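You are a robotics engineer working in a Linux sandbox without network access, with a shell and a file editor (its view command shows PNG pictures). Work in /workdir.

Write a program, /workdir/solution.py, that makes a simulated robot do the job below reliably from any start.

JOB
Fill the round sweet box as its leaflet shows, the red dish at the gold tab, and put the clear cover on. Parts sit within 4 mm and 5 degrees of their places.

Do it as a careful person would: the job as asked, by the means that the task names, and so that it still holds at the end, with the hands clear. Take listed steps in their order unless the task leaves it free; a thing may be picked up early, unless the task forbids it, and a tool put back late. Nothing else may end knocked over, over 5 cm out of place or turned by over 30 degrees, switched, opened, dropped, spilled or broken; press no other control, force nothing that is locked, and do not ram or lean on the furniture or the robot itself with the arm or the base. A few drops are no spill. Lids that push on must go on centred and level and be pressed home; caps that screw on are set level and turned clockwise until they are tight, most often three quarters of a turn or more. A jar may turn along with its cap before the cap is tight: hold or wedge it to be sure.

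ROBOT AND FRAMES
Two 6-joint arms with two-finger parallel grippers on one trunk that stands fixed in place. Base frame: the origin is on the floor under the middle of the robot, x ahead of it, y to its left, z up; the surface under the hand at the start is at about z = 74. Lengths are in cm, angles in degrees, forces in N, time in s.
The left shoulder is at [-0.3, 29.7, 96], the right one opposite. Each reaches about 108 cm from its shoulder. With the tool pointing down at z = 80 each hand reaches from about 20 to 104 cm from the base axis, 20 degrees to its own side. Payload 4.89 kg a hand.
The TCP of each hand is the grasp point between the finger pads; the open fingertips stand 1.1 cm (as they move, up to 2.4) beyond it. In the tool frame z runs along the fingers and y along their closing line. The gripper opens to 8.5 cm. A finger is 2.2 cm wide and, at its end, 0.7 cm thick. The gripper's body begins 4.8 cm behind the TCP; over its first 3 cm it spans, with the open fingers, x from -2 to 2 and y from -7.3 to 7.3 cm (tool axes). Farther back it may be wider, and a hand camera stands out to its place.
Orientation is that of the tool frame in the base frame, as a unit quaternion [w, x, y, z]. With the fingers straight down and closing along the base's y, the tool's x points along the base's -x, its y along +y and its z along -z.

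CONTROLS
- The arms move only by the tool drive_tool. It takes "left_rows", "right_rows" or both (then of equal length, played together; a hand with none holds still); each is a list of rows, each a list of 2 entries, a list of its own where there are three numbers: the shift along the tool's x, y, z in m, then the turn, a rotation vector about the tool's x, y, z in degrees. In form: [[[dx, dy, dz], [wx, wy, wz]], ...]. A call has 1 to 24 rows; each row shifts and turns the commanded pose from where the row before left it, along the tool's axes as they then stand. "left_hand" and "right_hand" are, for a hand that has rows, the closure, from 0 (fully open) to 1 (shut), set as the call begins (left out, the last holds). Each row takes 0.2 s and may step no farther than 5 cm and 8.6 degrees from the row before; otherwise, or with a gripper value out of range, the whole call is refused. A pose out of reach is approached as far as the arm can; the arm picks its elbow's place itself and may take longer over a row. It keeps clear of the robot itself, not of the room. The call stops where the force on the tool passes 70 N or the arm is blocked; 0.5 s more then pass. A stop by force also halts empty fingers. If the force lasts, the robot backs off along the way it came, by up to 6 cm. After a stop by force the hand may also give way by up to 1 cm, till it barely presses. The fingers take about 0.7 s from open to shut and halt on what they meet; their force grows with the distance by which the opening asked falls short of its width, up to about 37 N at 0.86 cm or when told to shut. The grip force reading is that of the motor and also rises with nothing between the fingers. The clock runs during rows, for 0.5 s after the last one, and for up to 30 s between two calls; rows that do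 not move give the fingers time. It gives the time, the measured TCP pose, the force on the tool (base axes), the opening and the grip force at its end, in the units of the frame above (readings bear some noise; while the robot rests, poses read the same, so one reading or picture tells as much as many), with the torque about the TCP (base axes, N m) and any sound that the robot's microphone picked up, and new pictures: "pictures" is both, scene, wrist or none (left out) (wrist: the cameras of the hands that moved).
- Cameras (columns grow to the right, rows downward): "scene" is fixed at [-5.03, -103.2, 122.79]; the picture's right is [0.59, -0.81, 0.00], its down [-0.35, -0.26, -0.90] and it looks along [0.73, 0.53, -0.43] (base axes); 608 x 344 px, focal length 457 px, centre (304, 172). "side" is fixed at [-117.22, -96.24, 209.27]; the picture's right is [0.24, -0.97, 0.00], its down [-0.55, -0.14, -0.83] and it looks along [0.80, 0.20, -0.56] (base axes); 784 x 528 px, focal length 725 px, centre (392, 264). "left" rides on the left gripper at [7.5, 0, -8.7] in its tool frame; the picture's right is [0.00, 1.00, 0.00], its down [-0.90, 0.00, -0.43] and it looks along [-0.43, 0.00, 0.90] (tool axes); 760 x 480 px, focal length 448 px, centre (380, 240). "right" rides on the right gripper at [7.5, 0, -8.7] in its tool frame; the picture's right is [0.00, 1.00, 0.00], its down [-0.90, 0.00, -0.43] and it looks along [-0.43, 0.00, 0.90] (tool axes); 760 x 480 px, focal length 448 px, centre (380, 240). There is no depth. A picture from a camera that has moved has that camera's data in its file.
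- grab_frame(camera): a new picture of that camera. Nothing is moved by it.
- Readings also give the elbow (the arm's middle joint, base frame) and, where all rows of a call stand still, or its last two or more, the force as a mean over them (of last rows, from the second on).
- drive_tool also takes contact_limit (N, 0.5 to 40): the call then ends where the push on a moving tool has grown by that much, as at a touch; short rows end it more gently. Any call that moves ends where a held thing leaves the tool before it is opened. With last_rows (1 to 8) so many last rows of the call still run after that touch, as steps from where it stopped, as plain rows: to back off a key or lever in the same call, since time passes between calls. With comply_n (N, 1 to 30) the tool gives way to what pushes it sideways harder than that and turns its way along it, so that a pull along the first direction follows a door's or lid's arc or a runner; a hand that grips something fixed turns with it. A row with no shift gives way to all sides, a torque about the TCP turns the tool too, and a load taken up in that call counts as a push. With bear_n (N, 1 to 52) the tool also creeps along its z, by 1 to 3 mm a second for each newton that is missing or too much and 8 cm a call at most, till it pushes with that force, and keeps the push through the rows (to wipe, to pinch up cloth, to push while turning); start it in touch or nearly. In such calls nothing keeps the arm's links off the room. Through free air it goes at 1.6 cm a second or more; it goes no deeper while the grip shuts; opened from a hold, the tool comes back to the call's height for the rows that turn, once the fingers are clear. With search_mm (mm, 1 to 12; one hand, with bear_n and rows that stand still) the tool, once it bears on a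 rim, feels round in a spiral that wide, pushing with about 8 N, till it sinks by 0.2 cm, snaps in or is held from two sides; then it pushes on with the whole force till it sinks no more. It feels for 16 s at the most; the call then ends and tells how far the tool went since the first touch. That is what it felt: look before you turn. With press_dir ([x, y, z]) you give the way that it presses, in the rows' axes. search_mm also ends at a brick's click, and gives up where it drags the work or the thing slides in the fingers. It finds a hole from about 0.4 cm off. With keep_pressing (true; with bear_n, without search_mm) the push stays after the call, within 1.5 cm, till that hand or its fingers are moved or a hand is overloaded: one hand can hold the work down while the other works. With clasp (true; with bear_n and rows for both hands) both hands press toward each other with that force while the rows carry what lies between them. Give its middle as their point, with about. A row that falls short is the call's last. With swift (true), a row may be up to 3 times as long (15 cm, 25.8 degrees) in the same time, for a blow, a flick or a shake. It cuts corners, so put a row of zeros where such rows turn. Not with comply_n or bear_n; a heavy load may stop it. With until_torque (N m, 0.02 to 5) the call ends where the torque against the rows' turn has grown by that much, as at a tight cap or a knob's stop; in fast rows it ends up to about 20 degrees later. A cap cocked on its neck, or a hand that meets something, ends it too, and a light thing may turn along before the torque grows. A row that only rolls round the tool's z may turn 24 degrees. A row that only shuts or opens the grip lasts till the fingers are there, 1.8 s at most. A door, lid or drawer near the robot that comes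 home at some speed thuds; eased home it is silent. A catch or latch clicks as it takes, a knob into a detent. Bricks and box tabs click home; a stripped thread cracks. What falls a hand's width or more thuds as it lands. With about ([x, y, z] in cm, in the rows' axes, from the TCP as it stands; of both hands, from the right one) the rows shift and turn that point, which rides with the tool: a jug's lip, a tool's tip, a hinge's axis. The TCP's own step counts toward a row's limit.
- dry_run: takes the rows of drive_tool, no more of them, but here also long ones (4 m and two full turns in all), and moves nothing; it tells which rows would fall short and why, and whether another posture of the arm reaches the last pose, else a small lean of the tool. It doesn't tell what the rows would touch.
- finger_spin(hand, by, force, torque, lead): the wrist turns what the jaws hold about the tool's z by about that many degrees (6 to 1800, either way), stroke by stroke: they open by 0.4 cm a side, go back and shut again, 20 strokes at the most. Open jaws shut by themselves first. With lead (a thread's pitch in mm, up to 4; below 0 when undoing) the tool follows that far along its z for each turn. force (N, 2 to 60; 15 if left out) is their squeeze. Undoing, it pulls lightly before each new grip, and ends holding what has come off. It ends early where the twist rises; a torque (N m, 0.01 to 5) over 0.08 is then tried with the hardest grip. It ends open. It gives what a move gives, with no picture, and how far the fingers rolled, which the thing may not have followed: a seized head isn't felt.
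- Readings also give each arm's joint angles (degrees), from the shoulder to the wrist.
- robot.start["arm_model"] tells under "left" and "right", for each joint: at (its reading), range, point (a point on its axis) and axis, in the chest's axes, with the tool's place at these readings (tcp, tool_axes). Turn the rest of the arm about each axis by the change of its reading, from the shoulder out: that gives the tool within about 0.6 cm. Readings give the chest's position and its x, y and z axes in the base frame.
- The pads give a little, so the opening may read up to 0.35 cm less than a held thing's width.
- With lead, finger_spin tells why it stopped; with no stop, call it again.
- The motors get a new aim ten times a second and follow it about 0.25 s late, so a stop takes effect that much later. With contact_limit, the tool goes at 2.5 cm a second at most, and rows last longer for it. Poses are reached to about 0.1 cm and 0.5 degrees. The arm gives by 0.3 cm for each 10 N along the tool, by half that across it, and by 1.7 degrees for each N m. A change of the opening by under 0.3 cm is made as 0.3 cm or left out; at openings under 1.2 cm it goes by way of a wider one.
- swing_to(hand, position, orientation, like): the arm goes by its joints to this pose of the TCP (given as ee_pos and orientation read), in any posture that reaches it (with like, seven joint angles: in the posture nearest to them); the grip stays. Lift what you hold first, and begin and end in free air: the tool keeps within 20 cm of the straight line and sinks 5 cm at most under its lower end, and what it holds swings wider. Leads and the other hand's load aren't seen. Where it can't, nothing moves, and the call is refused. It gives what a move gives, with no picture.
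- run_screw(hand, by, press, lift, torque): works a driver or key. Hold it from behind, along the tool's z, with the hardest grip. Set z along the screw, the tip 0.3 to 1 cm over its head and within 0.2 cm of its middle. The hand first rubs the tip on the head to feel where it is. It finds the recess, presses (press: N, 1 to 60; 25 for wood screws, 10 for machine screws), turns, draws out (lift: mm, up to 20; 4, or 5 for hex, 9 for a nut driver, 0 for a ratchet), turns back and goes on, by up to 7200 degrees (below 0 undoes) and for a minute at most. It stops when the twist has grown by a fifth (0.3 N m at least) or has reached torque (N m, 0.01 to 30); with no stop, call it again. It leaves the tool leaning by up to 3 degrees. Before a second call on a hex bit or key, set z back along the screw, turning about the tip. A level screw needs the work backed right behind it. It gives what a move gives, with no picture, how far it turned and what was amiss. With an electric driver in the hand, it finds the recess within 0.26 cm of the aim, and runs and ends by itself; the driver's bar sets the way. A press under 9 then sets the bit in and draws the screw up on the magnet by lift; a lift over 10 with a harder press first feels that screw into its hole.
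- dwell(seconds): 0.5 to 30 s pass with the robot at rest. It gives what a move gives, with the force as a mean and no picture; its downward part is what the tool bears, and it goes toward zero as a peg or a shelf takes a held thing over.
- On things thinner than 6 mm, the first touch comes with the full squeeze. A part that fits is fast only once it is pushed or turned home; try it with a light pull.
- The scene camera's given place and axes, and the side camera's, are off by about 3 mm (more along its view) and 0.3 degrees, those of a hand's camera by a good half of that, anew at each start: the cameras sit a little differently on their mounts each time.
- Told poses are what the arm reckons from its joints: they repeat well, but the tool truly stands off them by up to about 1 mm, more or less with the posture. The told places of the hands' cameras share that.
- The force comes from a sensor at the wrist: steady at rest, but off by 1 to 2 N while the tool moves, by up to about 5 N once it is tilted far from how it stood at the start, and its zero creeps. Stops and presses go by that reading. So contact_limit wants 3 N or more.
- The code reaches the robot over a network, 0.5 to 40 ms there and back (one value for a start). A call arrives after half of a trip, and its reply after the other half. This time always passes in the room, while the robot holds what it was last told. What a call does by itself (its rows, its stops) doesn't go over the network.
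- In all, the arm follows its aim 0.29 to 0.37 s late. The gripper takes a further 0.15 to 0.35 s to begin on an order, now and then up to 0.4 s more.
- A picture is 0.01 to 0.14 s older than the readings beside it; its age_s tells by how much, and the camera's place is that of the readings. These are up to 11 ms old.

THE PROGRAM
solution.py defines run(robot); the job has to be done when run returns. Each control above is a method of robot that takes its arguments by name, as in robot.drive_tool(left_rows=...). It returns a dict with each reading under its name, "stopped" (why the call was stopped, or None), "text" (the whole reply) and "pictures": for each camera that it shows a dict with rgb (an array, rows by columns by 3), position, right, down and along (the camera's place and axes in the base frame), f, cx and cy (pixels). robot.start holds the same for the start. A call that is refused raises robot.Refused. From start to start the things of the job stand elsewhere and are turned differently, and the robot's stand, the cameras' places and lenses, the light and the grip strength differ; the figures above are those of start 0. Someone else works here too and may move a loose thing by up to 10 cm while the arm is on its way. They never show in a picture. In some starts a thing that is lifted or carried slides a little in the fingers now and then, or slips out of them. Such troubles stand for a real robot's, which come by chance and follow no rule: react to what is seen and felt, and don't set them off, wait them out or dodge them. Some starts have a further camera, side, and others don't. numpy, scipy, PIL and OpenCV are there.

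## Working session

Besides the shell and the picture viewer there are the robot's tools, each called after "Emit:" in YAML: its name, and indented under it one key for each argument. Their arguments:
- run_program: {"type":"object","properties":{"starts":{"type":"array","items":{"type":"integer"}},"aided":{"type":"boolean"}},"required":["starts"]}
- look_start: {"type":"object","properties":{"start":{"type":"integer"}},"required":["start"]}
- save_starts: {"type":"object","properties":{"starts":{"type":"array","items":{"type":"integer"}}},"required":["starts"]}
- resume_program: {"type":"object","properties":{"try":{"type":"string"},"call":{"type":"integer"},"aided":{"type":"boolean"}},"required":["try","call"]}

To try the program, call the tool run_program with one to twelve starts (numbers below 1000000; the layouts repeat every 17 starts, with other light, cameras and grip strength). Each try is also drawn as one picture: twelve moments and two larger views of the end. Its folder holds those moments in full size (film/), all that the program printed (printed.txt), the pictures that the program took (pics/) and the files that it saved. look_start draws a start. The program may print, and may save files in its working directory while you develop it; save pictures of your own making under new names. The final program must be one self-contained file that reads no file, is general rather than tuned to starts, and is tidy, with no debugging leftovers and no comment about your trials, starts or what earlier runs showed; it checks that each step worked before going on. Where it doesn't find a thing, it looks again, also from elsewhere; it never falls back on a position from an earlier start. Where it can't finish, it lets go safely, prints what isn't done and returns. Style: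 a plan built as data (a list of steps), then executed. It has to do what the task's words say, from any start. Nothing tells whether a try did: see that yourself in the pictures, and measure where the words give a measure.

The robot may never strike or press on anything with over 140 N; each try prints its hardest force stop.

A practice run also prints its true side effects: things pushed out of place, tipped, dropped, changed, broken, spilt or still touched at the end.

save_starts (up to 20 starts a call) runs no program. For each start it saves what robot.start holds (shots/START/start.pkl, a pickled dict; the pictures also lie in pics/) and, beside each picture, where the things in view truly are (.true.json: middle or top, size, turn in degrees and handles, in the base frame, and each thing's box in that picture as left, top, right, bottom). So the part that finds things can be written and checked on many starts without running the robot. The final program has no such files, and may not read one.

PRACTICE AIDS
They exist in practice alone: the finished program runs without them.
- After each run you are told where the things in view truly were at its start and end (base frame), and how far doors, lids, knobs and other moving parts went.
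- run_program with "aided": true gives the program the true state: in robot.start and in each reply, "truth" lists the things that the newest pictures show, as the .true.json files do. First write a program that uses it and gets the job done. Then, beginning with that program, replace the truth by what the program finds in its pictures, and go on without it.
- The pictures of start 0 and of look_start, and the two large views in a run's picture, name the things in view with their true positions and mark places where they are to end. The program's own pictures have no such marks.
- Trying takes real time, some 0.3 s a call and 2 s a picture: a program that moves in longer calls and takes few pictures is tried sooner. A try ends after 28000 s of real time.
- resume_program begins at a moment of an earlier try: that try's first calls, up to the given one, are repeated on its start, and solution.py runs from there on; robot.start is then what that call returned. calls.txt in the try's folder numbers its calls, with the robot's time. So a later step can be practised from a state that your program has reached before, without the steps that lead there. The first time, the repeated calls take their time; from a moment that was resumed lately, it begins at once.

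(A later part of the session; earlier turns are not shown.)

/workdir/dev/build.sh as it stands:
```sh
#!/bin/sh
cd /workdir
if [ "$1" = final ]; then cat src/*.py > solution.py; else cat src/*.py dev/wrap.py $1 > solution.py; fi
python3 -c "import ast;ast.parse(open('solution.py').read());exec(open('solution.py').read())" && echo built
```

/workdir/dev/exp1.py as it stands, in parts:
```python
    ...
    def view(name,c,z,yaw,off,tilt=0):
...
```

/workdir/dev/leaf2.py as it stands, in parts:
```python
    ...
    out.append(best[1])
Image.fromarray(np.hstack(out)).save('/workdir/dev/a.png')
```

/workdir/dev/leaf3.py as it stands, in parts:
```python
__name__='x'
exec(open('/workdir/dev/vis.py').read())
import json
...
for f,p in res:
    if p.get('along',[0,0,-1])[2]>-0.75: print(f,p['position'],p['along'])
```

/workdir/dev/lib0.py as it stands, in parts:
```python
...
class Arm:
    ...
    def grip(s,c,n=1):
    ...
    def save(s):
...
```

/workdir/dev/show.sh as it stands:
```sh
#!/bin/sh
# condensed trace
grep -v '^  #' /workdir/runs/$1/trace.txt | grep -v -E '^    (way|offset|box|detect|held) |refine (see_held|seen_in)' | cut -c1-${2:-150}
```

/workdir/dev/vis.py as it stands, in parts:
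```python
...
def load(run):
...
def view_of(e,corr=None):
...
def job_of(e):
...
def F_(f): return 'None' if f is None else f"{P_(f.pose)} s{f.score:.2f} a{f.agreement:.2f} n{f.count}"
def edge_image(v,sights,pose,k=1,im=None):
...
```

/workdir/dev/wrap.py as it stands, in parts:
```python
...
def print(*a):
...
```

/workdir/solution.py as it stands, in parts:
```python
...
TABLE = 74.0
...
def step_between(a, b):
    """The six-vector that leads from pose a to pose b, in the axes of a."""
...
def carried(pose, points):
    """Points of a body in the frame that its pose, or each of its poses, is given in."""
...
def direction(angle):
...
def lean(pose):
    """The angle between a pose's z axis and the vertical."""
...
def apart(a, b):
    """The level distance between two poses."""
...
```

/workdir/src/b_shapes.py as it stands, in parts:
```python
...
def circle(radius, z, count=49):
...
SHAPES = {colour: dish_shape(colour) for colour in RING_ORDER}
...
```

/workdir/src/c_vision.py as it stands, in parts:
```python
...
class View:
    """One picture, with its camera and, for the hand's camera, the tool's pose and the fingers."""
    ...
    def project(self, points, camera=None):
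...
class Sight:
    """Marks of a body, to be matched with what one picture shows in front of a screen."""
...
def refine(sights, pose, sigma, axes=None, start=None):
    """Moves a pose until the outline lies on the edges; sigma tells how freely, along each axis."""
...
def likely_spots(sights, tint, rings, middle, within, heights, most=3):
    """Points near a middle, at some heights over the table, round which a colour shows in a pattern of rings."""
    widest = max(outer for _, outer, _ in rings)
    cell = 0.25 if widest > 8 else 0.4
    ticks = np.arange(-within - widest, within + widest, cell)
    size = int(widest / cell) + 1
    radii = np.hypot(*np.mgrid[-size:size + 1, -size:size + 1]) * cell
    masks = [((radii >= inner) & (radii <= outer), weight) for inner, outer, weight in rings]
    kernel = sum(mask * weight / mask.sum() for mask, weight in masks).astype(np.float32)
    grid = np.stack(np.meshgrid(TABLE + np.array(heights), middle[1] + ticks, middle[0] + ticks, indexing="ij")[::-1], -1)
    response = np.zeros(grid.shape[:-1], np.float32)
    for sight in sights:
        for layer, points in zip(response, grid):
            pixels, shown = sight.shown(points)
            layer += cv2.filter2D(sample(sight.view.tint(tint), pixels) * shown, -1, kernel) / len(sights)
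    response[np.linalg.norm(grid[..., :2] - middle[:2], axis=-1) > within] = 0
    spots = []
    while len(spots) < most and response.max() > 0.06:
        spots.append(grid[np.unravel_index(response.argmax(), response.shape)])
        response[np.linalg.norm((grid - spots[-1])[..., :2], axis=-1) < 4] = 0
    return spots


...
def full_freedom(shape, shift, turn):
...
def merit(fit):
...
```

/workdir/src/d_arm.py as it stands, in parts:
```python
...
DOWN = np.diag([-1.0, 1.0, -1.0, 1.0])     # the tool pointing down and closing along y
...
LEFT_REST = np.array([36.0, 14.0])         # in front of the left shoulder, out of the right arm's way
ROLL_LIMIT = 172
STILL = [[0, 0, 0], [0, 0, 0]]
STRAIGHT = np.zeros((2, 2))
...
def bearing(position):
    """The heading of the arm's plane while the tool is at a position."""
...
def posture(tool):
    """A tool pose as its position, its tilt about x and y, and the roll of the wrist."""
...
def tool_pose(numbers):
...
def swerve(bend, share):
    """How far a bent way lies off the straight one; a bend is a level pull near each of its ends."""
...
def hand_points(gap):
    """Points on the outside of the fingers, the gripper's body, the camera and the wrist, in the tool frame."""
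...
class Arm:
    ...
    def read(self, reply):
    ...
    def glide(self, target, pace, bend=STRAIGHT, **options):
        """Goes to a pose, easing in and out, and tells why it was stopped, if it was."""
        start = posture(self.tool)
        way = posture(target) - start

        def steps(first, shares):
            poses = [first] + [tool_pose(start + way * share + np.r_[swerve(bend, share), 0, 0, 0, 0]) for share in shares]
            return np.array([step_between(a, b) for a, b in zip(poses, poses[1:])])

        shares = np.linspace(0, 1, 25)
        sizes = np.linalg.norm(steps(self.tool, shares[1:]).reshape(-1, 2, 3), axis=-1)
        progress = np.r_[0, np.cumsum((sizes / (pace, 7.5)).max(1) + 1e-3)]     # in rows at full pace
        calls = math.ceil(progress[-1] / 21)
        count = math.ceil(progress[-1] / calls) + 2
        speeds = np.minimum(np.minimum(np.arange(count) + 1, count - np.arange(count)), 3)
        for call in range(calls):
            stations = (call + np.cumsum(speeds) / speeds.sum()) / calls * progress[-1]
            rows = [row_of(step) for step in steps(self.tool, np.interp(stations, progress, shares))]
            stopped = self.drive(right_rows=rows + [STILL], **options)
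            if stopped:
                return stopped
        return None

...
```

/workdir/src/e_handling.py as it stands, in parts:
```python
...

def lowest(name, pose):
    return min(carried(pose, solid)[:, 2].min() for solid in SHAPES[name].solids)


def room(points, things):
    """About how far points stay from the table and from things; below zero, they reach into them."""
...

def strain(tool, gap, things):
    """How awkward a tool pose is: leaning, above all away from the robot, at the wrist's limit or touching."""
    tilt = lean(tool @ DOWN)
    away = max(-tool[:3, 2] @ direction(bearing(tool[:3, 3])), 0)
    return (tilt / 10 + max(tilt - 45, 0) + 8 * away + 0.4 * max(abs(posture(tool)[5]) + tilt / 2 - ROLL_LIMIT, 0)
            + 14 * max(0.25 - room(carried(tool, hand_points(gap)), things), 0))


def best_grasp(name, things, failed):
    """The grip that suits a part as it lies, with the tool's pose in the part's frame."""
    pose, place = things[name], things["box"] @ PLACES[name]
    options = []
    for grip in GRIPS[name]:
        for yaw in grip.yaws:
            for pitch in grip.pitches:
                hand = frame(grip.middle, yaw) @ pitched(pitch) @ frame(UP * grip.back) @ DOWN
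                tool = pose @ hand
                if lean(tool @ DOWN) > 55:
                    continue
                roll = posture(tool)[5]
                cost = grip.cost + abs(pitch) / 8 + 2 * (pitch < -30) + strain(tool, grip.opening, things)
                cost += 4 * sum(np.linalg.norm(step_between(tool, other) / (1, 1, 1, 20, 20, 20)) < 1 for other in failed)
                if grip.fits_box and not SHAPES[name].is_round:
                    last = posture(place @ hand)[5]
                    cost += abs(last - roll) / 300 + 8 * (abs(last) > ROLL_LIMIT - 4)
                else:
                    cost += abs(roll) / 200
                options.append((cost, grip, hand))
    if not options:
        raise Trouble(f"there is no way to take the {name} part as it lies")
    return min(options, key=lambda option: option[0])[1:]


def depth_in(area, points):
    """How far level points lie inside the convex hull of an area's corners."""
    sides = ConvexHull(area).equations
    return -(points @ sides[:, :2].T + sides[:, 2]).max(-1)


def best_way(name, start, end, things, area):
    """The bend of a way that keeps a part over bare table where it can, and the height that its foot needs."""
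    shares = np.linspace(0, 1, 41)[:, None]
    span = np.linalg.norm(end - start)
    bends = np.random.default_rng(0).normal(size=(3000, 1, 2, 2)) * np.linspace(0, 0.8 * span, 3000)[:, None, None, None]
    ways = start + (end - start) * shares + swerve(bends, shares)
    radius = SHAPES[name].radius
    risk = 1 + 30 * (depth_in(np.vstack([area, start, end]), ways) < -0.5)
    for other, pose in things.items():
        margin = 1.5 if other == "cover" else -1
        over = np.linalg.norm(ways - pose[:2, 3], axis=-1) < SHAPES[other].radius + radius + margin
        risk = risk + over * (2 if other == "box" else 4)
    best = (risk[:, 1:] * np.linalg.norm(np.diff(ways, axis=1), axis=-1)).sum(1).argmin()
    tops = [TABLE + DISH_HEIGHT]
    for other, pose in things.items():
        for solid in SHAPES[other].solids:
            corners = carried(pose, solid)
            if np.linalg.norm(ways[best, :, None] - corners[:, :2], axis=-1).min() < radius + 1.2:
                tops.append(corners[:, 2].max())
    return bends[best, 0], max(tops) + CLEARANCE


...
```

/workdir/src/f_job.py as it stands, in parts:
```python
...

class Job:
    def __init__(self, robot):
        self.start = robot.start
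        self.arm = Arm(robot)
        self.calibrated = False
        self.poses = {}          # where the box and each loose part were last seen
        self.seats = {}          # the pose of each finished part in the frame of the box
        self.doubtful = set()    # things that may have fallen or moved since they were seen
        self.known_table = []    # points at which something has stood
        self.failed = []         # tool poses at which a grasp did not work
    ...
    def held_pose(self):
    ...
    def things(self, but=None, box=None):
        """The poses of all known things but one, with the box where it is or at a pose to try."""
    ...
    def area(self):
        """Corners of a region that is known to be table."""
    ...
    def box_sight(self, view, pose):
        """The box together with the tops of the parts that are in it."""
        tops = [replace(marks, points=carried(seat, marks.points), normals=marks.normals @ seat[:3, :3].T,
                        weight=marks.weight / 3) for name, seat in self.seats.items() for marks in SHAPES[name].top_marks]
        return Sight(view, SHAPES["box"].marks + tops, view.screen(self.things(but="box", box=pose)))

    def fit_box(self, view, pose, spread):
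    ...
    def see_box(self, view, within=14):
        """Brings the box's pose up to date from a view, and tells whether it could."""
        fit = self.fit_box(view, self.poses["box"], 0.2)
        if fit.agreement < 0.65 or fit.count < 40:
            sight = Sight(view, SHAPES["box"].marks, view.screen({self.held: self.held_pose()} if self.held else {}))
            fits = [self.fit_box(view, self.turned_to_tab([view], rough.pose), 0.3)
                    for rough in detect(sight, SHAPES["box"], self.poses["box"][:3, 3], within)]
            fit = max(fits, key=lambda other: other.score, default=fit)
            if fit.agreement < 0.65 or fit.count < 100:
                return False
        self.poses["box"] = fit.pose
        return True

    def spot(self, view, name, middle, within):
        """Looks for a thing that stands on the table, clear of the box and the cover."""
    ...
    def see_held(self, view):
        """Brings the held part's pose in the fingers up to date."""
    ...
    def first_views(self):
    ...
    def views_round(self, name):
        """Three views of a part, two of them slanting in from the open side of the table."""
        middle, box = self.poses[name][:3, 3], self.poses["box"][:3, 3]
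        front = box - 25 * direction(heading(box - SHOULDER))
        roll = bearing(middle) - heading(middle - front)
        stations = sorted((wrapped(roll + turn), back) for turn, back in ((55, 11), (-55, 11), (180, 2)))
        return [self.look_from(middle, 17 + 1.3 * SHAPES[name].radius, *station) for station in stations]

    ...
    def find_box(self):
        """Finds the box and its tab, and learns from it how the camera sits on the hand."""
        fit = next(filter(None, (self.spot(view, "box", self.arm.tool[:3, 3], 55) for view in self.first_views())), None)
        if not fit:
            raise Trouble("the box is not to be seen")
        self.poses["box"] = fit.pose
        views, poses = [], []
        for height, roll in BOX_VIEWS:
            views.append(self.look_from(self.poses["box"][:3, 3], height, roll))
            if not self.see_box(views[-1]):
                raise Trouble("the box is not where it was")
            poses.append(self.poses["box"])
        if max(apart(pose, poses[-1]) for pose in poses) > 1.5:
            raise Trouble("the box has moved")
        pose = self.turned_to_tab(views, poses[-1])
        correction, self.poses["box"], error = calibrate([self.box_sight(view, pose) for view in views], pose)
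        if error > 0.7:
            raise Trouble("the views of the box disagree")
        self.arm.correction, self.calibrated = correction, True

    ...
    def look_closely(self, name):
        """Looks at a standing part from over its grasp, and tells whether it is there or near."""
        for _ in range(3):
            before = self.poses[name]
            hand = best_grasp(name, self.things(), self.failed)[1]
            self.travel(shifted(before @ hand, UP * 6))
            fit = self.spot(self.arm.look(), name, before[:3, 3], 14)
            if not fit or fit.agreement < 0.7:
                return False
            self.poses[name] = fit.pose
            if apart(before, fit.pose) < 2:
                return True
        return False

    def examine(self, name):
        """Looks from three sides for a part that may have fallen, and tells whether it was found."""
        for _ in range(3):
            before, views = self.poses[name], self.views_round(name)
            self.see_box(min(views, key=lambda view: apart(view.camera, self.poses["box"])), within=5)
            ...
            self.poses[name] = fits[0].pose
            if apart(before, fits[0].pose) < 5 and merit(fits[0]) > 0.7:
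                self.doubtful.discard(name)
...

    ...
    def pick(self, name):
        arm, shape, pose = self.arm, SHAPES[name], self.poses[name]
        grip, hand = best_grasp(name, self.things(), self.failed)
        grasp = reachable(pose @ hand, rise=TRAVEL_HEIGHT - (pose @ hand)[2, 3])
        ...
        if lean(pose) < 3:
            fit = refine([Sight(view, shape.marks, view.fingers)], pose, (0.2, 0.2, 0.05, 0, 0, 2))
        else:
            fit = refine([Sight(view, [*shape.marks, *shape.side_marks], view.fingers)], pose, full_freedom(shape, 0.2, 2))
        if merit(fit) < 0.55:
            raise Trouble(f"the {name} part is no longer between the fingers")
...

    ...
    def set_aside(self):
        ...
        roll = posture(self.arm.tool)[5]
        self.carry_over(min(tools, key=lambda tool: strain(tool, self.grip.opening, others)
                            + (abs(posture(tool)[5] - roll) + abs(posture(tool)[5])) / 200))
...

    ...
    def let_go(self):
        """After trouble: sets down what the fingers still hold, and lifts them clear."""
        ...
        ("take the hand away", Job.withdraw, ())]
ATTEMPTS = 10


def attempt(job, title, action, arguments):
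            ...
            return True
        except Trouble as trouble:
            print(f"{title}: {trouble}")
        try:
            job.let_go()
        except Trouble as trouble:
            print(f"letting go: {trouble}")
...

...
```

```bash
cd /workdir; f(){ sh dev/show.sh $1 135 | sed -n "/== $2/,\$p" | head -$3; }; f 016_start12 'put the pot' 12; grep -A8 'SABOTAGE pot' runs/016_start12/trace.txt | cut -c1-170; echo; f 016_start16 'put the pot' 30; echo; f 016_start18 'put the pot' 42
```

```text
== put the pot in the middle cpu 69
    grasp pot grip 0 pitch 0 lean 0
    grasp pot grip 0 pitch 0 lean 0
      refine pick (88.38,-17.73,74.03 y-0.0 l0.0) s0.72 a1.00 n53
    SABOTAGE pot (68.37,-40.76,83.60 y55.6 l62.5)
!! put the pot in the middle: dropped on purpose
    anyhow pot (48.60,-28.19,81.08 y-29.7 l8.7) s0.29 a0.35 n38 centre [ 48.2 -28.   83.7] true ([78.1, -97.3, 3.2], 90)
    anyhow pot (83.15,-65.95,75.83 y55.0 l90.6) s0.25 a0.43 n167 centre [ 85.2 -67.7  75.8] true ([78.1, -97.3, 3.2], 90)
!! put the pot in the middle: the pot part is not to be seen
    anyhow pot (63.49,-53.49,79.24 y86.9 l54.4) s0.31 a0.54 n140 centre [ 64.6 -51.7  80.8] true ([78.1, -97.3, 3.2], 90)
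    anyhow pot (73.49,-71.17,77.66 y-158.7 l142.3) s0.43 a0.54 n34 centre [ 75.1 -71.1  75.6] true ([78.1, -97.3, 3.2], 90)
    anyhow pot (82.80,-66.61,81.20 y-46.5 l149.7) s0.33 a0.35 n71 centre [ 82.4 -65.3  78.9] true ([78.1, -97.3, 3.2], 90)
    SABOTAGE pot (68.37,-40.76,83.60 y55.6 l62.5)
  #306 t732.2 n2 {'right_hand': 0.5575117370892019} p[64.31, -37.13, 86.41] q6 -76.5 F[0.7, 0.8, 1.6] g3.75 
  #307 t733.7 n4  p[64.31, -37.13, 86.41] q6 -76.5 F[0.5, 0.7, 1.6] g3.75  heard: thud
  #308 t735.3 n5  p[60.31, -33.62, 89.16] q6 -71.6 F[0.4, 0.7, 1.4] g3.75 
  #309 t737.0 n2 {'right_hand': 1.0} p[60.31, -33.62, 89.17] q6 -71.6 F[0.4, 1.0, 1.3] g0.0 
!! put the pot in the middle: dropped on purpose
  #310 t738.4 n4  p[60.31, -33.62, 89.17] q6 -71.6 F[0.4, 0.7, 1.4] g0.0 
  #311 t739.9 n2 {'right_hand': 0.8826291079812206} p[60.31, -33.62, 89.17] q6 -71.6 F[0.7, 0.7, 1.4] g0.99 
  #312 t742.9 n12  p[60.31, -33.64, 89.18] q6 -68.1 F[0.1, -0.6, 0.2] g0.99 

== put the pot in the middle cpu 63
    grasp pot grip 0 pitch 0 lean 0
    grasp pot grip 0 pitch 0 lean 0
      refine pick (70.90,-23.35,74.04 y-0.0 l0.0) s0.73 a1.00 n55
    SABOTAGE pot (64.77,-51.07,79.97 y0.1 l0.0)
!! put the pot in the middle: dropped on purpose
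    anyhow pot (64.24,-51.64,77.23 y-84.9 l57.9) s0.53 a0.79 n180 centre [ 64.2 -53.9  78.6] true ([64.2, -53.7, 78.5], 59)
    grasp pot grip 1 pitch 45 lean 16
!! put the pot in the middle: the fingers touched something on their way to the pot part
    anyhow pot (64.16,-51.72,77.05 y-55.9 l51.5) s0.53 a0.73 n177 centre [ 64.3 -53.8  78.7] true ([64.2, -53.7, 78.5], 59)
    grasp pot grip 0 pitch 0 lean 51
      refine pick (64.15,-51.68,76.98 y-55.3 l52.7) s0.58 a0.65 n54
== put the cover on cpu 73
    grasp cover grip 0 pitch 0 lean 0
    grasp cover grip 0 pitch 0 lean 0
      refine pick (44.77,-82.88,74.07 y-0.0 l0.0) s0.74 a0.97 n96
    SABOTAGE cover (56.30,-65.57,80.05 y0.2 l0.3)
!! put the cover on: dropped on purpose
    anyhow cover (57.05,-64.95,76.49 y157.3 l14.1) s0.76 a0.88 n351 centre [ 56.4 -65.7  80.7] true ([56.4, -65.6, 80.6], 14)
    grasp cover grip 0 pitch 0 lean 14
      refine pick (57.04,-64.94,76.51 y157.2 l14.0) s0.72 a0.93 n93
== take the hand away cpu 77
!! The box is filled and covered.

== put the pot in the middle cpu 87
    grasp pot grip 0 pitch 0 lean 0
    grasp pot grip 0 pitch 0 lean 0
      refine pick (83.17,-16.58,74.04 y-0.0 l0.0) s0.71 a0.98 n55
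    SABOTAGE pot (65.19,-52.06,80.14 y-0.1 l0.3)
!! put the pot in the middle: dropped on purpose
    anyhow pot (65.19,-52.04,78.60 y-120.0 l0.1) s0.74 a0.93 n322 centre [ 65.2 -52.   81.2] true ([65.3, -52.2, 81.1], 0)
    grasp pot grip 0 pitch 0 lean 0
      refine pick (65.18,-52.07,78.57 y-120.0 l0.1) s0.75 a1.00 n53
== put the cover on cpu 93
    grasp cover grip 0 pitch 0 lean 0
    grasp cover grip 0 pitch 0 lean 0
      refine pick (46.72,-75.66,74.08 y-0.0 l0.0) s0.74 a0.97 n97
    SABOTAGE cover (60.90,-58.58,81.53 y-0.1 l0.1)
!! put the cover on: dropped on purpose
    anyhow cover (62.65,-56.46,76.55 y-82.1 l11.9) s0.75 a0.92 n293 centre [ 62.1 -57.2  80.8] true ([62.2, -57.3, 80.7], 12)
    grasp cover grip 0 pitch 0 lean 12
      refine pick (62.65,-56.50,76.62 y-82.1 l11.7) s0.65 a0.68 n69
!! put the cover on: the box is not where it was
    grasp cover grip 0 pitch 0 lean 0
    grasp cover grip 0 pitch 0 lean 0
      refine pick (81.11,-33.83,74.07 y-0.0 l0.0) s0.72 a0.94 n90
== take the hand away cpu 101
!! The box is filled and covered.
```

```bash
cd /workdir; grep -B22 'box is not where' runs/016_start18/trace.txt | cut -c1-160; echo; grep -h -A2 'held cover' runs/01[45]*/trace.txt | grep '  box' | awk '{print $5,$6,$7}' | tr '\n' ';'
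```

```text
  #371 t873.5 n15  p[61.2, -58.45, 91.4] q6 -12.6 F[-0.6, 0.3, 0.1] g8.53 
  #372 t875.2 n2 {'right_hand': 0.3838028169014084} p[61.2, -58.45, 91.4] q6 -12.6 F[-0.8, 0.3, 0.5] g5.25 
  #373 t876.6 n4  p[61.14, -58.53, 88.29] q6 -12.7 F[0.0, 0.4, 0.8] g5.25 
  #374 t879.9 n13 {'contact_limit': 6} p[61.56, -57.91, 85.35] q6 -11.7 F[-1.2, 0.6, 0.2] g5.25 
  #375 picture 83
      refine pick (62.65,-56.50,76.62 y-82.1 l11.7) s0.65 a0.68 n69
  #376 t881.4 n2 {'right_hand': 1.0} p[61.55, -57.91, 85.36] q6 -11.7 F[-1.6, 0.0, 0.4] g2.65 
    way [[0.0, -0.0], [0.0, 0.0]] 7.4
  #377 t883.9 n9  p[61.54, -57.86, 92.23] q6 -11.7 F[0.0, 0.8, -2.5] g2.65 
  #378 t885.5 n5  p[63.13, -55.83, 92.27] q6 -5.2 F[-1.1, 0.7, -2.3] g2.65 
  #379 picture 84
      refine see_held (63.16,-55.78,83.32 y-81.7 l0.3) s0.69 a0.94 n87
      refine see_held (63.16,-55.78,83.32 y-81.7 l0.3) s0.69 a0.92 n86
    held cover (63.16,-55.78,83.32 y-81.7 l0.3)  T[-0.04, 0.12, 0.12] in tool [0.0, 0.03, 8.95] pitch -0.0
    box (63.13,-55.82,74.00 y133.8 l0.0) s0.48 a0.64 n427  T[-0.1, 0.12, 0.0] -0.2
    detect box (63.12,-55.82,74.00 y136.9 l0.0) s0.30 a0.39 n85 v0.64  T[-0.11, 0.13, 0.0] 2.9
    box (63.13,-55.83,74.00 y133.8 l0.0) s0.48 a0.64 n426  T[-0.1, 0.12, 0.0] -0.2
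    box (63.13,-55.82,74.00 y133.8 l0.0) s0.48 a0.64 n427  T[-0.1, 0.12, 0.0] -0.2
    box (63.13,-55.83,74.00 y133.8 l0.0) s0.48 a0.64 n426  T[-0.1, 0.12, 0.0] -0.2
    box (51.71,-51.37,74.00 y52.1 l0.0) s0.26 a0.29 n76  T[-11.51, 4.58, 0.0] -81.9
    box (51.86,-51.57,74.00 y-51.7 l0.0) s0.28 a0.29 n83  T[-11.36, 4.37, 0.0] 174.3
    box (50.54,-52.40,74.00 y-61.8 l0.0) s0.26 a0.21 n51  T[-12.68, 3.55, 0.0] 164.2
!! put the cover on: the box is not where it was

s0.52 a0.95 n616;s0.54 a0.97 n648;s0.53 a0.96 n632;s0.51 a0.96 n609;s0.53 a0.98 n620;s0.56 a0.94 n605;s0.54 a0.98 n652;s0.55 a0.94 n614;s0.55 a0.95 n671;s0.54 a0.96 n649;s0.50 a0.95 n590;s0.52 a0.96 n599;s0.56 a0.96 n662;s0.53 a0.97 n610;s0.51 a0.91 n566;s0.52 a0.96 n635;s0.54 a0.96 n652;
```

```bash
cd /workdir; sed -n 46,60p dev/vis.py; cat > /tmp/v.py <<'E'
__name__='x'
exec(open('/workdir/dev/vis.py').read())
L=load('016_start18'); e=L[83]; J=job_of(e); v=view_of(e)
f=J.fit_box(v,J.poses['box'],.2); print(F_(f), e['pic']['age_s'])
Image.fromarray(edge_image(v,[J.box_sight(v,f.pose)],f.pose)).save('/workdir/dev/a.png')
E
python3 /tmp/v.py
```

```text
    if im is None:
        im=np.clip(v.colour,0,255).astype(np.uint8); im=cv2.resize(im,None,fx=k,fy=k,interpolation=cv2.INTER_CUBIC)
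    for si in sights:
        pts,px,ac,st=si.edges(pose,2)
        if len(pts)==0: continue
        m=v.project(carried(pose,pts)); ok=st&(np.abs(((m-px)*ac).sum(1))<1.2)
        for q,s_ in zip(m,ok): cv2.circle(im,(int((q[0]+.5)*k),int((q[1]+.5)*k)),1,(0,255,255) if s_ else (255,0,255),-1)
    return im
(63.16,-55.88,74.00 y133.7 l0.0) s0.51 a0.68 n458 0.039
```

View /workdir/dev/a.png

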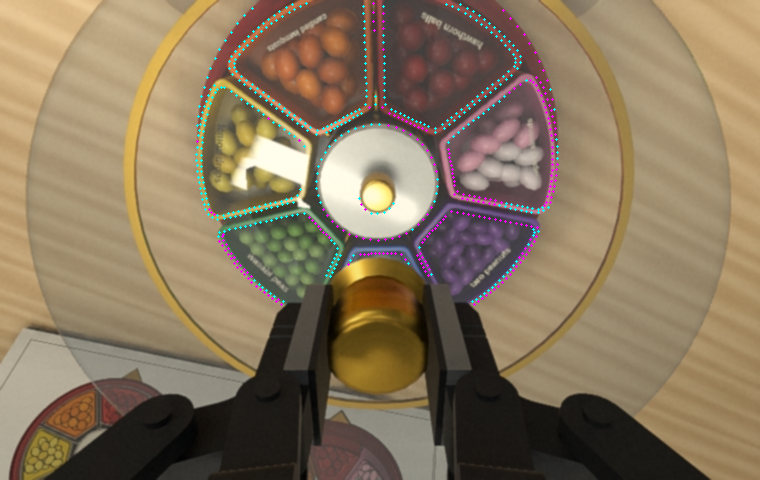

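```bash
cd /workdir; python3 - <<'E'
import glob,re,collections,numpy as np
rows=collections.defaultdict(list)
for f in sorted(glob.glob('runs/01[45]*/trace.txt')):
    for l in open(f):
        m=re.match(r'\s+held (\w+) .* in tool \[(.*)\] pitch (\S+)',l)
        if m: rows[m[1] if m[1] in('pot','cover') else 'dish'].append((f[5:17],m[1],*map(float,m[2].split(',')),float(m[3])))
for k,v in rows.items():
    a=np.array([r[2:] for r in v]); med=np.median(a,0); print(k,len(v),med, a.std(0).round(2))
    for r,x in zip(v,a):
        if (np.abs(x-med)>(.3,.2,.25,2.5)).any(): print('   ',r)
# box agreement minima
A=[]
for f in sorted(glob.glob('runs/01[45]*/trace.txt')):
    for l in open(f):
        m=re.match(r'\s+box .* s(\S+) a(\S+) n(\d+)',l)
        if m: A.append((float(m[2]),int(m[3]),f[5:17]))
print(len(A),sorted(A)[:14])
for key in ('see_held','seen_in_place','pick'):
    A=[]
    for f in sorted(glob.glob('runs/01[45]*/trace.txt')):
        for l in open(f):
            m=re.match(r'\s+refine '+key+r' .* s(\S+) a(\S+) n(\d+)',l)
            if m: A.append((float(m[2]),float(m[1]),int(m[3]),f[14:17]))
    print(key,len(A),sorted(A)[:12])
E
```

```text
dish 125 [-0.06  0.01  4.17  0.5 ] [0.11 0.08 0.12 0.72]
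    ('014_start104', 'purple', -0.58, 0.09, 4.21, 7.9)
    ('014_start118', 'blue', 0.07, 0.14, 4.43, 0.5)
    ('015_start209', 'yellow', -0.28, -0.07, 4.56, -1.0)
    ('015_start209', 'blue', -0.08, 0.03, 4.65, 0.2)
    ('015_start210', 'blue', -0.04, -0.07, 4.88, 0.5)
    ('015_start211', 'orange', -0.05, -0.12, 4.71, 0.5)
    ('015_start215', 'pink', 0.0, 0.12, 4.43, 0.4)
    ('015_start215', 'purple', 0.02, -0.13, 4.43, 1.3)
pot 17 [0.02 0.03 6.04 0.1 ] [0.05 0.07 0.04 0.21]
cover 17 [ 0.   -0.02  8.95  0.1 ] [0.05 0.09 0.11 0.24]
    ('014_start104', 'cover', -0.05, -0.08, 8.59, 0.6)
    ('015_start218', 'cover', 0.08, 0.22, 8.99, -0.2)
425 [(0.0, 0, '014_start104'), (0.0, 0, '014_start117'), (0.0, 0, '014_start117'), (0.0, 0, '015_start211'), (0.0, 0, '015_start211'), (0.0, 0, '015_start215'), (0.71, 128, '014_start103'), (0.75, 220, '015_start218'), (0.77, 152, '015_start218'), (0.8, 147, '015_start211'), (0.8, 156, '015_start218'), (0.8, 196, '014_start103'), (0.82, 161, '015_start215'), (0.82, 263, '014_start103')]
see_held 318 [(0.51, 0.66, 58, '104'), (0.6, 0.69, 63, '218'), (0.61, 0.62, 62, '209'), (0.63, 0.65, 68, '215'), (0.68, 0.71, 72, '218'), (0.69, 0.68, 68, '218'), (0.69, 0.72, 73, '215'), (0.7, 0.63, 71, '211'), (0.7, 0.63, 71, '211'), (0.71, 0.68, 72, '218'), (0.71, 0.71, 73, '115'), (0.71, 0.71, 73, '115')]
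seen_in_place 281 [(0.5, 0.49, 11, '208'), (0.58, 0.49, 14, '117'), (0.59, 0.5, 16, '105'), (0.62, 0.48, 16, '211'), (0.62, 0.49, 15, '118'), (0.64, 0.53, 54, '211'), (0.65, 0.52, 20, '218'), (0.67, 0.49, 16, '214'), (0.69, 0.5, 18, '215'), (0.72, 0.49, 18, '212'), (0.73, 0.49, 19, '204'), (0.73, 0.93, 80, '118')]
pick 173 [(0.01, 0.03, 1, '103'), (0.01, 0.03, 1, '212'), (0.02, 0.05, 3, '209'), (0.04, 0.07, 5, '216'), (0.05, 0.01, 6, '218'), (0.05, 0.1, 7, '215'), (0.69, 0.67, 93, '115'), (0.72, 0.73, 97, '117'), (0.74, 0.74, 96, '216'), (0.75, 0.66, 101, '204'), (0.75, 0.68, 94, '209'), (0.75, 0.72, 100, '218')]
```

```bash
cd /workdir; sed -n '/== put the cover/,$p' runs/014_start104/trace.txt | cut -c1-150 | tail -24; cat > /tmp/v.py <<'E'
__name__='x'
exec(open('/workdir/dev/vis.py').read())
ims=[]
for run in ('014_start104','015_start218'):
    L=load(run); e=[e for e in L if e['held']=='cover'][0]; J=job_of(e); v=view_of(e)
    J.see_held(v); print(J.hold[:3,3].round(2))
    ims.append(edge_image(v,[Sight(v,SHAPES['cover'].marks,v.fingers)],J.held_pose()))
Image.fromarray(np.hstack(ims)).save('/workdir/dev/a.png')
E
python3 /tmp/v.py
```

```text
      refine pick (45.95,-73.70,74.05 y-0.0 l0.0) s0.75 a0.96 n97
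  #225 t495.7 n2 {'right_hand': 1.0} p[45.94, -73.75, 83.03] q6 6.6 F[-1.1, -1.2, -1.1] g2.64 
    way [[2.0, -3.0], [-0.0, -3.0]] 7.4
  #226 t498.4 n10  p[45.98, -73.73, 90.36] q6 6.6 F[0.2, -0.1, -3.5] g2.64 
  #227 t501.9 n14  p[63.62, -54.14, 90.29] q6 35.2 F[-0.9, -0.2, -3.6] g2.6 
  #228 picture 56
      refine see_held (63.55,-54.17,81.70 y-0.4 l0.1) s0.67 a0.83 n73
      refine see_held (63.54,-54.17,81.70 y-0.4 l0.2) s0.67 a0.91 n80
    held cover (63.55,-54.17,81.70 y-0.4 l0.1)  in tool [-0.05, -0.08, 8.59] pitch 0.6
    box (63.59,-54.19,74.00 y-45.8 l0.0) s0.54 a0.97 n648 
    offset cover [-0.05, -0.02, 6.98, -0.07, -0.13, 45.37]
  #229 t506.4 n18 {'contact_limit': 7} p[63.58, -54.16, 86.65] q6 35.2 F[-0.5, -1.1, -3.2] g2.6 
  #230 t510.9 n18 {'contact_limit': 7} p[63.64, -54.16, 83.39] q6 35.2 F[-0.2, 0.1, -2.8] g2.6 stopped in row 18 (right hand): the force on the tool c
    offset cover [0.0, -0.03, 0.08, -0.2, -0.24, 45.37]
  #231 t512.6 n2 {'right_hand': 0.5422535211267605} p[63.64, -54.17, 83.39] q6 35.2 F[0.1, 0.0, -0.8] g3.91 
  #232 t515.0 n9  p[63.67, -54.22, 89.39] q6 35.2 F[-0.6, 0.1, -1.5] g3.91 
  #233 t516.9 n2 {'right_hand': 0.0} p[63.67, -54.22, 89.38] q6 35.2 F[-0.7, 0.1, -1.5] g8.53 
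  #234 picture 57
    box (63.58,-54.17,74.00 y-45.8 l0.0) s0.56 a0.95 n733 
      refine seen_in_place (63.56,-54.22,74.72 y-0.4 l0.0) s0.51 a1.00 n24
    offset cover [0.02, -0.05, -0.0, 0.0, 0.0, 45.39]
== take the hand away cpu 48
  #235 t519.3 n8  p[63.66, -54.2, 104.0] q6 35.2 F[0.8, -0.6, -1.0] g8.53 
!! The box is filled and covered.
[-0.05 -0.08  8.59]
[0.08 0.22 8.99]
```

View /workdir/dev/a.png

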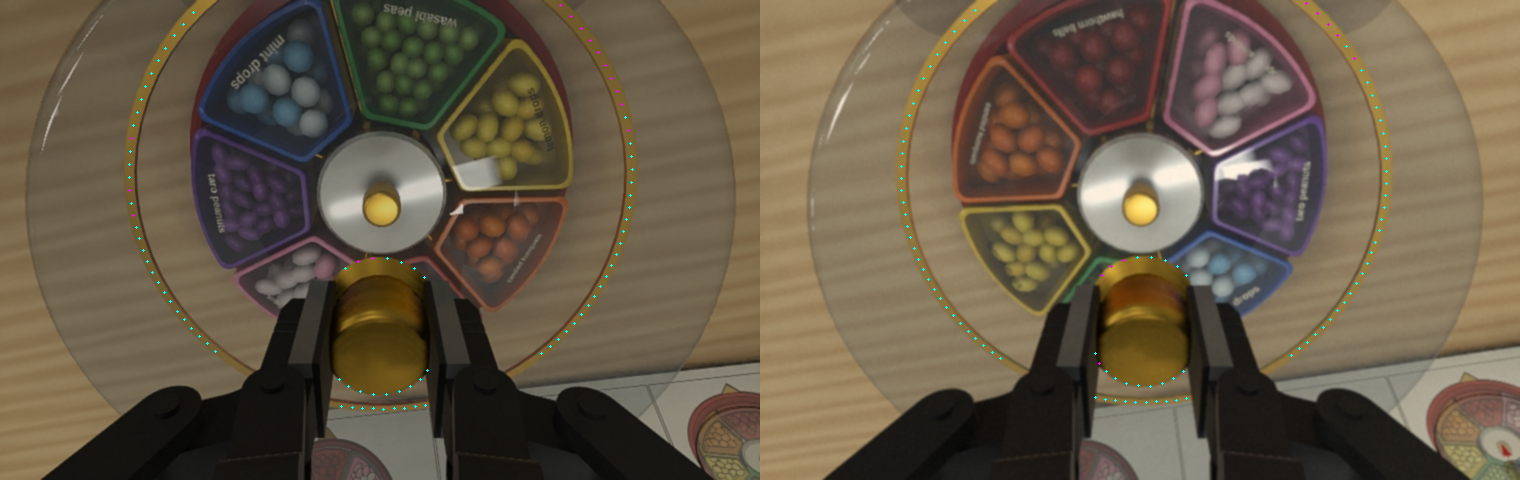

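```bash
cd /workdir; cat > /tmp/v.py <<'E'
__name__='x'
exec(open('/workdir/dev/vis.py').read())
import json
ims=[]
L=load('015_start212')
cand=[]
for e in L:
    v=view_of(e); p=np.array([8,-80,80.]); q=v.project(p)
    if 0<q[0]<760 and 0<q[1]<440 and (p-v.camera[:3,3])@v.camera[:3,2]>0: cand.append((e,v))
print([(e['call'],e['tool'][:3,3].round()) for e,v in cand])
def grid(v):
    im=np.clip(v.colour,0,255).astype(np.uint8).copy()
    for x in range(0,31,10):
        for y in range(-90,-59,10):
            q=v.project(np.array([x,y,74.]))
            if abs(q).max()<2000: cv2.circle(im,tuple(q.astype(int).tolist()),3,(0,255,255),-1); cv2.putText(im,f'{x},{y}',tuple((q+4).astype(int).tolist()),0,.4,(255,255,0),1)
    return im
ims=[grid(v) for e,v in cand[:2]]
Image.fromarray(np.hstack(ims)).save('/workdir/dev/a.png')
E
python3 /tmp/v.py; ls runs/015_start212/pics | head -8
```

```text
[(3, array([ 31., -77., 112.]))]
000_left.json
000_left.png
000_right.json
000_right.png
000_scene.json
000_scene.png
000_side.json
000_side.png
```

View /workdir/dev/a.png

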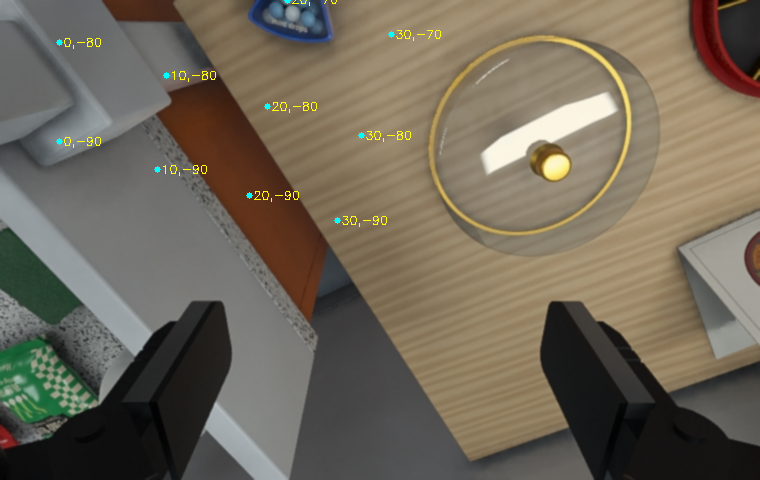

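```bash
cd /workdir; cat > /tmp/v.py <<'E'
__name__='x'
exec(open('/workdir/dev/vis.py').read())
import json
L=load('015_start212'); e=[e for e in L if e['call']==3][0]; v=view_of(e); print(v.camera[:3,3].round(1))
def at(v,px,z):
    d=v.camera[:3,:3]@np.r_[(np.array(px)-v.centre)/v.focal,1]; return (v.camera[:3,3]+d*(z-v.camera[2,3])/d[2]).round(1)
for z in (85,90,95,100): print(z,at(v,(72,103),z),at(v,(170,100),z),at(v,(120,120),z))
print('table',at(v,(175,5),74),at(v,(470,458),74))
ims=[]
for cam in ('side','scene','right'):
    p=json.load(open(f'/workdir/runs/015_start212/pics/000_{cam}.json')); p['rgb']=np.array(Image.open(f'/workdir/runs/015_start212/pics/000_{cam}.png').convert('RGB'))
    w=View(p); im=p['rgb'].copy()
    for z in (85,90,95,100):
        q=w.project(at(v,(72,103),z)); cv2.circle(im,tuple(q.astype(int).tolist()),2,(0,255,255),-1); cv2.putText(im,str(z),tuple((q+3).astype(int).tolist()),0,.35,(255,255,0),1)
    ims.append(cv2.resize(im,None,fx=480/im.shape[0],fy=480/im.shape[0])); print(cam,p['position'])
Image.fromarray(np.hstack(ims[:2])).save('/workdir/dev/a.png')
E
python3 /tmp/v.py
```

```text
[ 28.6 -69.4 120.7]
85 [  7.6 -81.7  85. ] [ 14.8 -79.3  85. ] [ 11.2 -81.9  85. ]
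90 [ 10.6 -80.   90. ] [ 16.8 -77.9  90. ] [ 13.7 -80.2  90. ]
95 [ 13.5 -78.3  95. ] [ 18.7 -76.5  95. ] [ 16.1 -78.4  95. ]
100 [ 16.5 -76.5 100. ] [ 20.6 -75.1 100. ] [ 18.5 -76.7 100. ]
table [ 10.1 -73.6  74. ] [  59.2 -121.9   74. ]
side [-46.78, -61.18, 227.55]
scene [4.67, -121.62, 125.16]
right [23.38, -76.66, 114.59]
```

View /workdir/dev/a.png

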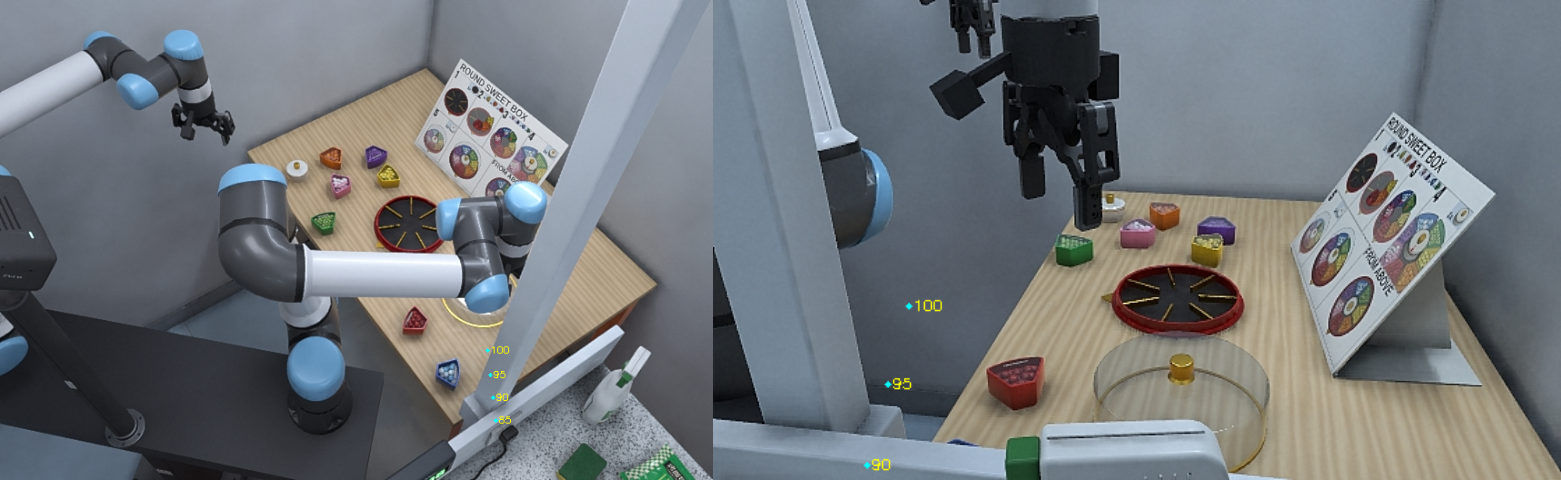

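```bash
cd /workdir; cat > /tmp/v.py <<'E'
__name__='x'
exec(open('/workdir/dev/vis.py').read())
import json
W={}
for cam in ('side','scene'):
    p=json.load(open(f'/workdir/runs/015_start212/pics/000_{cam}.json')); p['rgb']=np.array(Image.open(f'/workdir/runs/015_start212/pics/000_{cam}.png').convert('RGB'))
    W[cam]=View(p); print(p['rgb'].shape)
def ray(cam,px):
    v=W[cam]; k=v.hue.shape[0]/480; px=np.array(px,float)
    if cam=='scene': px[0]-=713
    return v.camera[:3,3],v.camera[:3,:3]@np.r_[(px*k-v.centre)/v.focal,1]
def tri(a,b):
    (o,d),(p,e)=ray('side',a),ray('scene',b); t=np.linalg.lstsq(np.c_[d,-e],p-o,rcond=None)[0]; return (o+d*t[0]).round(1),(p+e*t[1]).round(1)
print('cap',tri((486,297),(886,196)))
# vertical edges: level rays
def line(cam,px):
    o,d=ray(cam,px); return o[:2],d[:2]/np.linalg.norm(d[:2])
E={'side left':line('side',(562,140)),'side right':line('side',(620,140)),'scene left':line('scene',(730,250)),'scene mid':line('scene',(752,250)),'scene right':line('scene',(839,250))}
for a in ('side left','side right'):
    for b in ('scene left','scene mid','scene right'):
        (o,d),(p,e)=E[a],E[b]; t=np.linalg.solve(np.c_[d,-e],p-o); print(a,b,(o+d*t[0]).round(1))
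d=pickle.load(open('/workdir/shots/8/start.pkl','rb')); m=d['arm_model']['right']; print(d['right_ee_pos'])
print(m if not isinstance(m,dict) else {k:v for k,v in m.items()})
E
python3 /tmp/v.py | cut -c1-1500
```

```text
(528, 784, 3)
(344, 608, 3)
cap (array([ 22.5, -73.8, 111.5]), array([ 16.9, -73.6, 108.2]))
side left scene left [  6.2 -73.3]
side left scene mid [  7.4 -73.6]
side left scene right [ 12.7 -74.8]
side right scene left [  6. -79.]
side right scene mid [  7.1 -79.4]
side right scene right [ 11.6 -80.9]
[30.49, -76.58, 98.13]
{'at': [-73.17, -7.69, 0.0, 121.43, 113.76, 90.02, -73.19], 'range': [[-170.0, 170.0], [-95.0, 112.0], [0.0, 0.0], [2.0, 164.0], [-66.0, 273.0], [-170.0, 170.0], [-175.0, 175.0]], 'point': [[6.0, -42.0, 0.0], [19.21, -38.0, 0.0], [19.21, -38.0, 0.0], [5.02, -36.35, 42.12], [15.41, -70.7, 26.34], [27.57, -67.02, 26.33], [30.46, -76.6, 16.34]], 'axis': [[0.0, 0.0, 1.0], [0.9571, 0.2896, 0.0], [0.0, 0.0, 0.0], [0.9571, 0.2896, 0.0], [-0.9571, -0.2896, 0.0], [-0.2896, 0.9571, -0.0002], [-0.0002, -0.0003, -1.0]], 'slides': [False, False, False, False, False, False, False], 'tcp': [30.46, -76.6, 2.13], 'tool_axes': [[-1.0, -0.0004, 0.0002], [-0.0004, 1.0, -0.0003], [-0.0002, -0.0003, -1.0]]}
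```

```bash
cd /workdir; python3 - <<'E'
def edit(p,*pairs):
    s=open(p).read()
    for a,b in pairs:
        assert s.count(a)==1,(p,a,s.count(a))
        s=s.replace(a,b)
    open(p,'w').write(s)
edit('src/e_handling.py',
('''def depth_in(area, points):
    """How far level points lie inside the convex hull of an area's corners."""
    sides = ConvexHull(area).equations
    return -(points @ sides[:, :2].T + sides[:, 2]).max(-1)


''',''),
('''def strain(tool, gap, things):
    """How awkward a tool pose is: leaning, above all away from the robot, at the wrist's limit or touching."""
    tilt = lean(tool @ DOWN)
    away = max(-tool[:3, 2] @ direction(bearing(tool[:3, 3])), 0)
    return (tilt / 10 + max(tilt - 45, 0) + 8 * away + 0.4 * max(abs(posture(tool)[5]) + tilt / 2 - ROLL_LIMIT, 0)
            + 14 * max(0.25 - room(carried(tool, hand_points(gap)), things), 0))


def best_grasp(name, things, failed):
''','''def depth_in(area, points):
    """How far level points lie inside the convex hull of an area's corners."""
    sides = ConvexHull(area).equations
    return -(points @ sides[:, :2].T + sides[:, 2]).max(-1)


def strain(tool, gap, things, area):
    """How awkward a tool pose is, among things and over an area that is known to be free."""
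    tilt = lean(tool @ DOWN)
    leaning_away = max(-tool[:3, 2] @ direction(bearing(tool[:3, 3])), 0)
    overturned = max(abs(posture(tool)[5]) + tilt / 2 - ROLL_LIMIT, 0)
    touching = max(0.25 - room(carried(tool, hand_points(gap)), things), 0)
    overhang = max(-depth_in(area, (tool @ CAMERA_END)[:2]), 0)
    return tilt / 10 + max(tilt - 45, 0) + 8 * leaning_away + 0.4 * overturned + 14 * touching + overhang / 8


def best_grasp(name, things, area, failed):
'''),
('''strain(tool, grip.opening, things)
                cost += 4 * sum(np.linalg.norm(step_between(tool, other) / (1, 1, 1, 20, 20, 20)) < 1 for other in failed)
''','''strain(tool, grip.opening, things, area)
                cost += 4 * sum(alike(tool, other) for other in failed)
'''),
('''def lowest(name, pose):''','''def alike(a, b):
    return np.linalg.norm(step_between(a, b) / (1, 1, 1, 20, 20, 20)) < 1


def lowest(name, pose):'''),
('''    span = np.linalg.norm(end - start)
    bends = np.random.default_rng(0).normal(size=(3000, 1, 2, 2)) * np.linspace(0, 0.8 * span, 3000)[:, None, None, None]
''','''    sizes = np.linspace(0, 0.8 * np.linalg.norm(end - start), 3000)
    bends = np.random.default_rng(0).normal(size=(len(sizes), 1, 2, 2)) * sizes[:, None, None, None]
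'''))
edit('src/d_arm.py',
('''ROLL_LIMIT = 172
''','''CAMERA_END = np.array([10.0, 0.0, -8.7, 1.0])     # the hand's outermost point, in the tool frame
ROLL_LIMIT = 172
'''),
('''        def steps(first, shares):
            poses = [first] + [tool_pose(start + way * share + np.r_[swerve(bend, share), 0, 0, 0, 0]) for share in shares]
''','''        def steps(shares):
            poses = [self.tool]
            poses += [tool_pose(start + way * share + np.r_[swerve(bend, share), 0, 0, 0, 0]) for share in shares]
'''),
('steps(self.tool, shares[1:])','steps(shares[1:])'),
('steps(self.tool, np.interp(','steps(np.interp('))
edit('src/c_vision.py',
('''    grid = np.stack(np.meshgrid(TABLE + np.array(heights), middle[1] + ticks, middle[0] + ticks, indexing="ij")[::-1], -1)
''','''    z, y, x = np.meshgrid(TABLE + np.array(heights), middle[1] + ticks, middle[0] + ticks, indexing="ij")
    grid = np.stack([x, y, z], -1)
'''))
edit('src/f_job.py',
('''class Job:
''','''def shows_box(fit, least_count):
    """Very many points on edges make up for some that are not, as when dishes have shifted a little."""
    return fit.count >= least_count and fit.agreement > (0.5 if fit.count > 250 else 0.65)


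class Job:
'''),
('        if fit.agreement < 0.65 or fit.count < 40:\n','        if not shows_box(fit, 40):\n'),
('            if fit.agreement < 0.65 or fit.count < 100:\n','            if not shows_box(fit, 100):\n'),
('((55, 11), (-55, 11), (180, 2))','((55, 11), (-55, 11), (180, -1))'),
('hand = best_grasp(name, self.things(), self.failed)[1]','hand = best_grasp(name, self.things(), self.area(), self.failed)[1]'),
('grip, hand = best_grasp(name, self.things(), self.failed)','grip, hand = best_grasp(name, self.things(), self.area(), self.failed)'),
('strain(tool, self.grip.opening, others)','strain(tool, self.grip.opening, others, self.area())'),
('''            if apart(before, fits[0].pose) < 5 and merit(fits[0]) > 0.7:''','''            if apart(before, fits[0].pose) < 5 and merit(fits[0]) > 0.7 and fits[0].count > 80:'''),
('''                        weight=marks.weight / 3) for name, seat in self.seats.items() for marks in SHAPES[name].top_marks]
''','''                        weight=marks.weight / 3)
                for name, seat in self.seats.items() for marks in SHAPES[name].top_marks]
'''),
('''        fit = next(filter(None, (self.spot(view, "box", self.arm.tool[:3, 3], 55) for view in self.first_views())), None)
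''','''        fits = (self.spot(view, "box", self.arm.tool[:3, 3], 55) for view in self.first_views())
        fit = next(filter(None, fits), None)
'''),
('''            fit = refine([Sight(view, shape.marks, view.fingers)], pose, (0.2, 0.2, 0.05, 0, 0, 2))
        else:
            fit = refine([Sight(view, [*shape.marks, *shape.side_marks], view.fingers)], pose, full_freedom(shape, 0.2, 2))
''','''            marks, freedom = shape.marks, (0.2, 0.2, 0.05, 0, 0, 2)
        else:
            marks, freedom = [*shape.marks, *shape.side_marks], full_freedom(shape, 0.2, 2)
        fit = refine([Sight(view, marks, view.fingers)], pose, freedom)
'''),
('''        except Trouble as trouble:
            print(f"{title}: {trouble}")
        try:
            job.let_go()
        except Trouble as trouble:''','''        except FAULTS as trouble:
            print(f"{title}: {trouble}")
        try:
            job.let_go()
        except FAULTS as trouble:'''),
('''ATTEMPTS = 10
''','''ATTEMPTS = 10
FAULTS = (Trouble, ValueError, cv2.error)     # the last two come from fits to a picture that shows too little
'''))
E
sh dev/build.sh final; awk 'length>120{print FILENAME":"FNR": "length}' src/*.py; python3 -m pyflakes solution.py 2>&1 | head; python3 - <<'E'
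import ast,re
src=open('/workdir/solution.py').read(); t=ast.parse(src)
names=set()
for n in ast.walk(t):
    if isinstance(n,(ast.FunctionDef,ast.ClassDef)): names.add(n.name)
    if isinstance(n,ast.Name) and isinstance(n.ctx,ast.Store): names.add(n.id)
    if isinstance(n,ast.arg): names.add(n.arg)
    if isinstance(n,ast.alias): names.add(n.asname or n.name)
    if isinstance(n,ast.Attribute) and isinstance(n.ctx,ast.Store): names.add(n.attr)
print([x for x in names if len(re.findall(r'\b'+x+r'\b',src))<2])
E
```

```text
built
python3.13: No module named pyflakes
['run']
```

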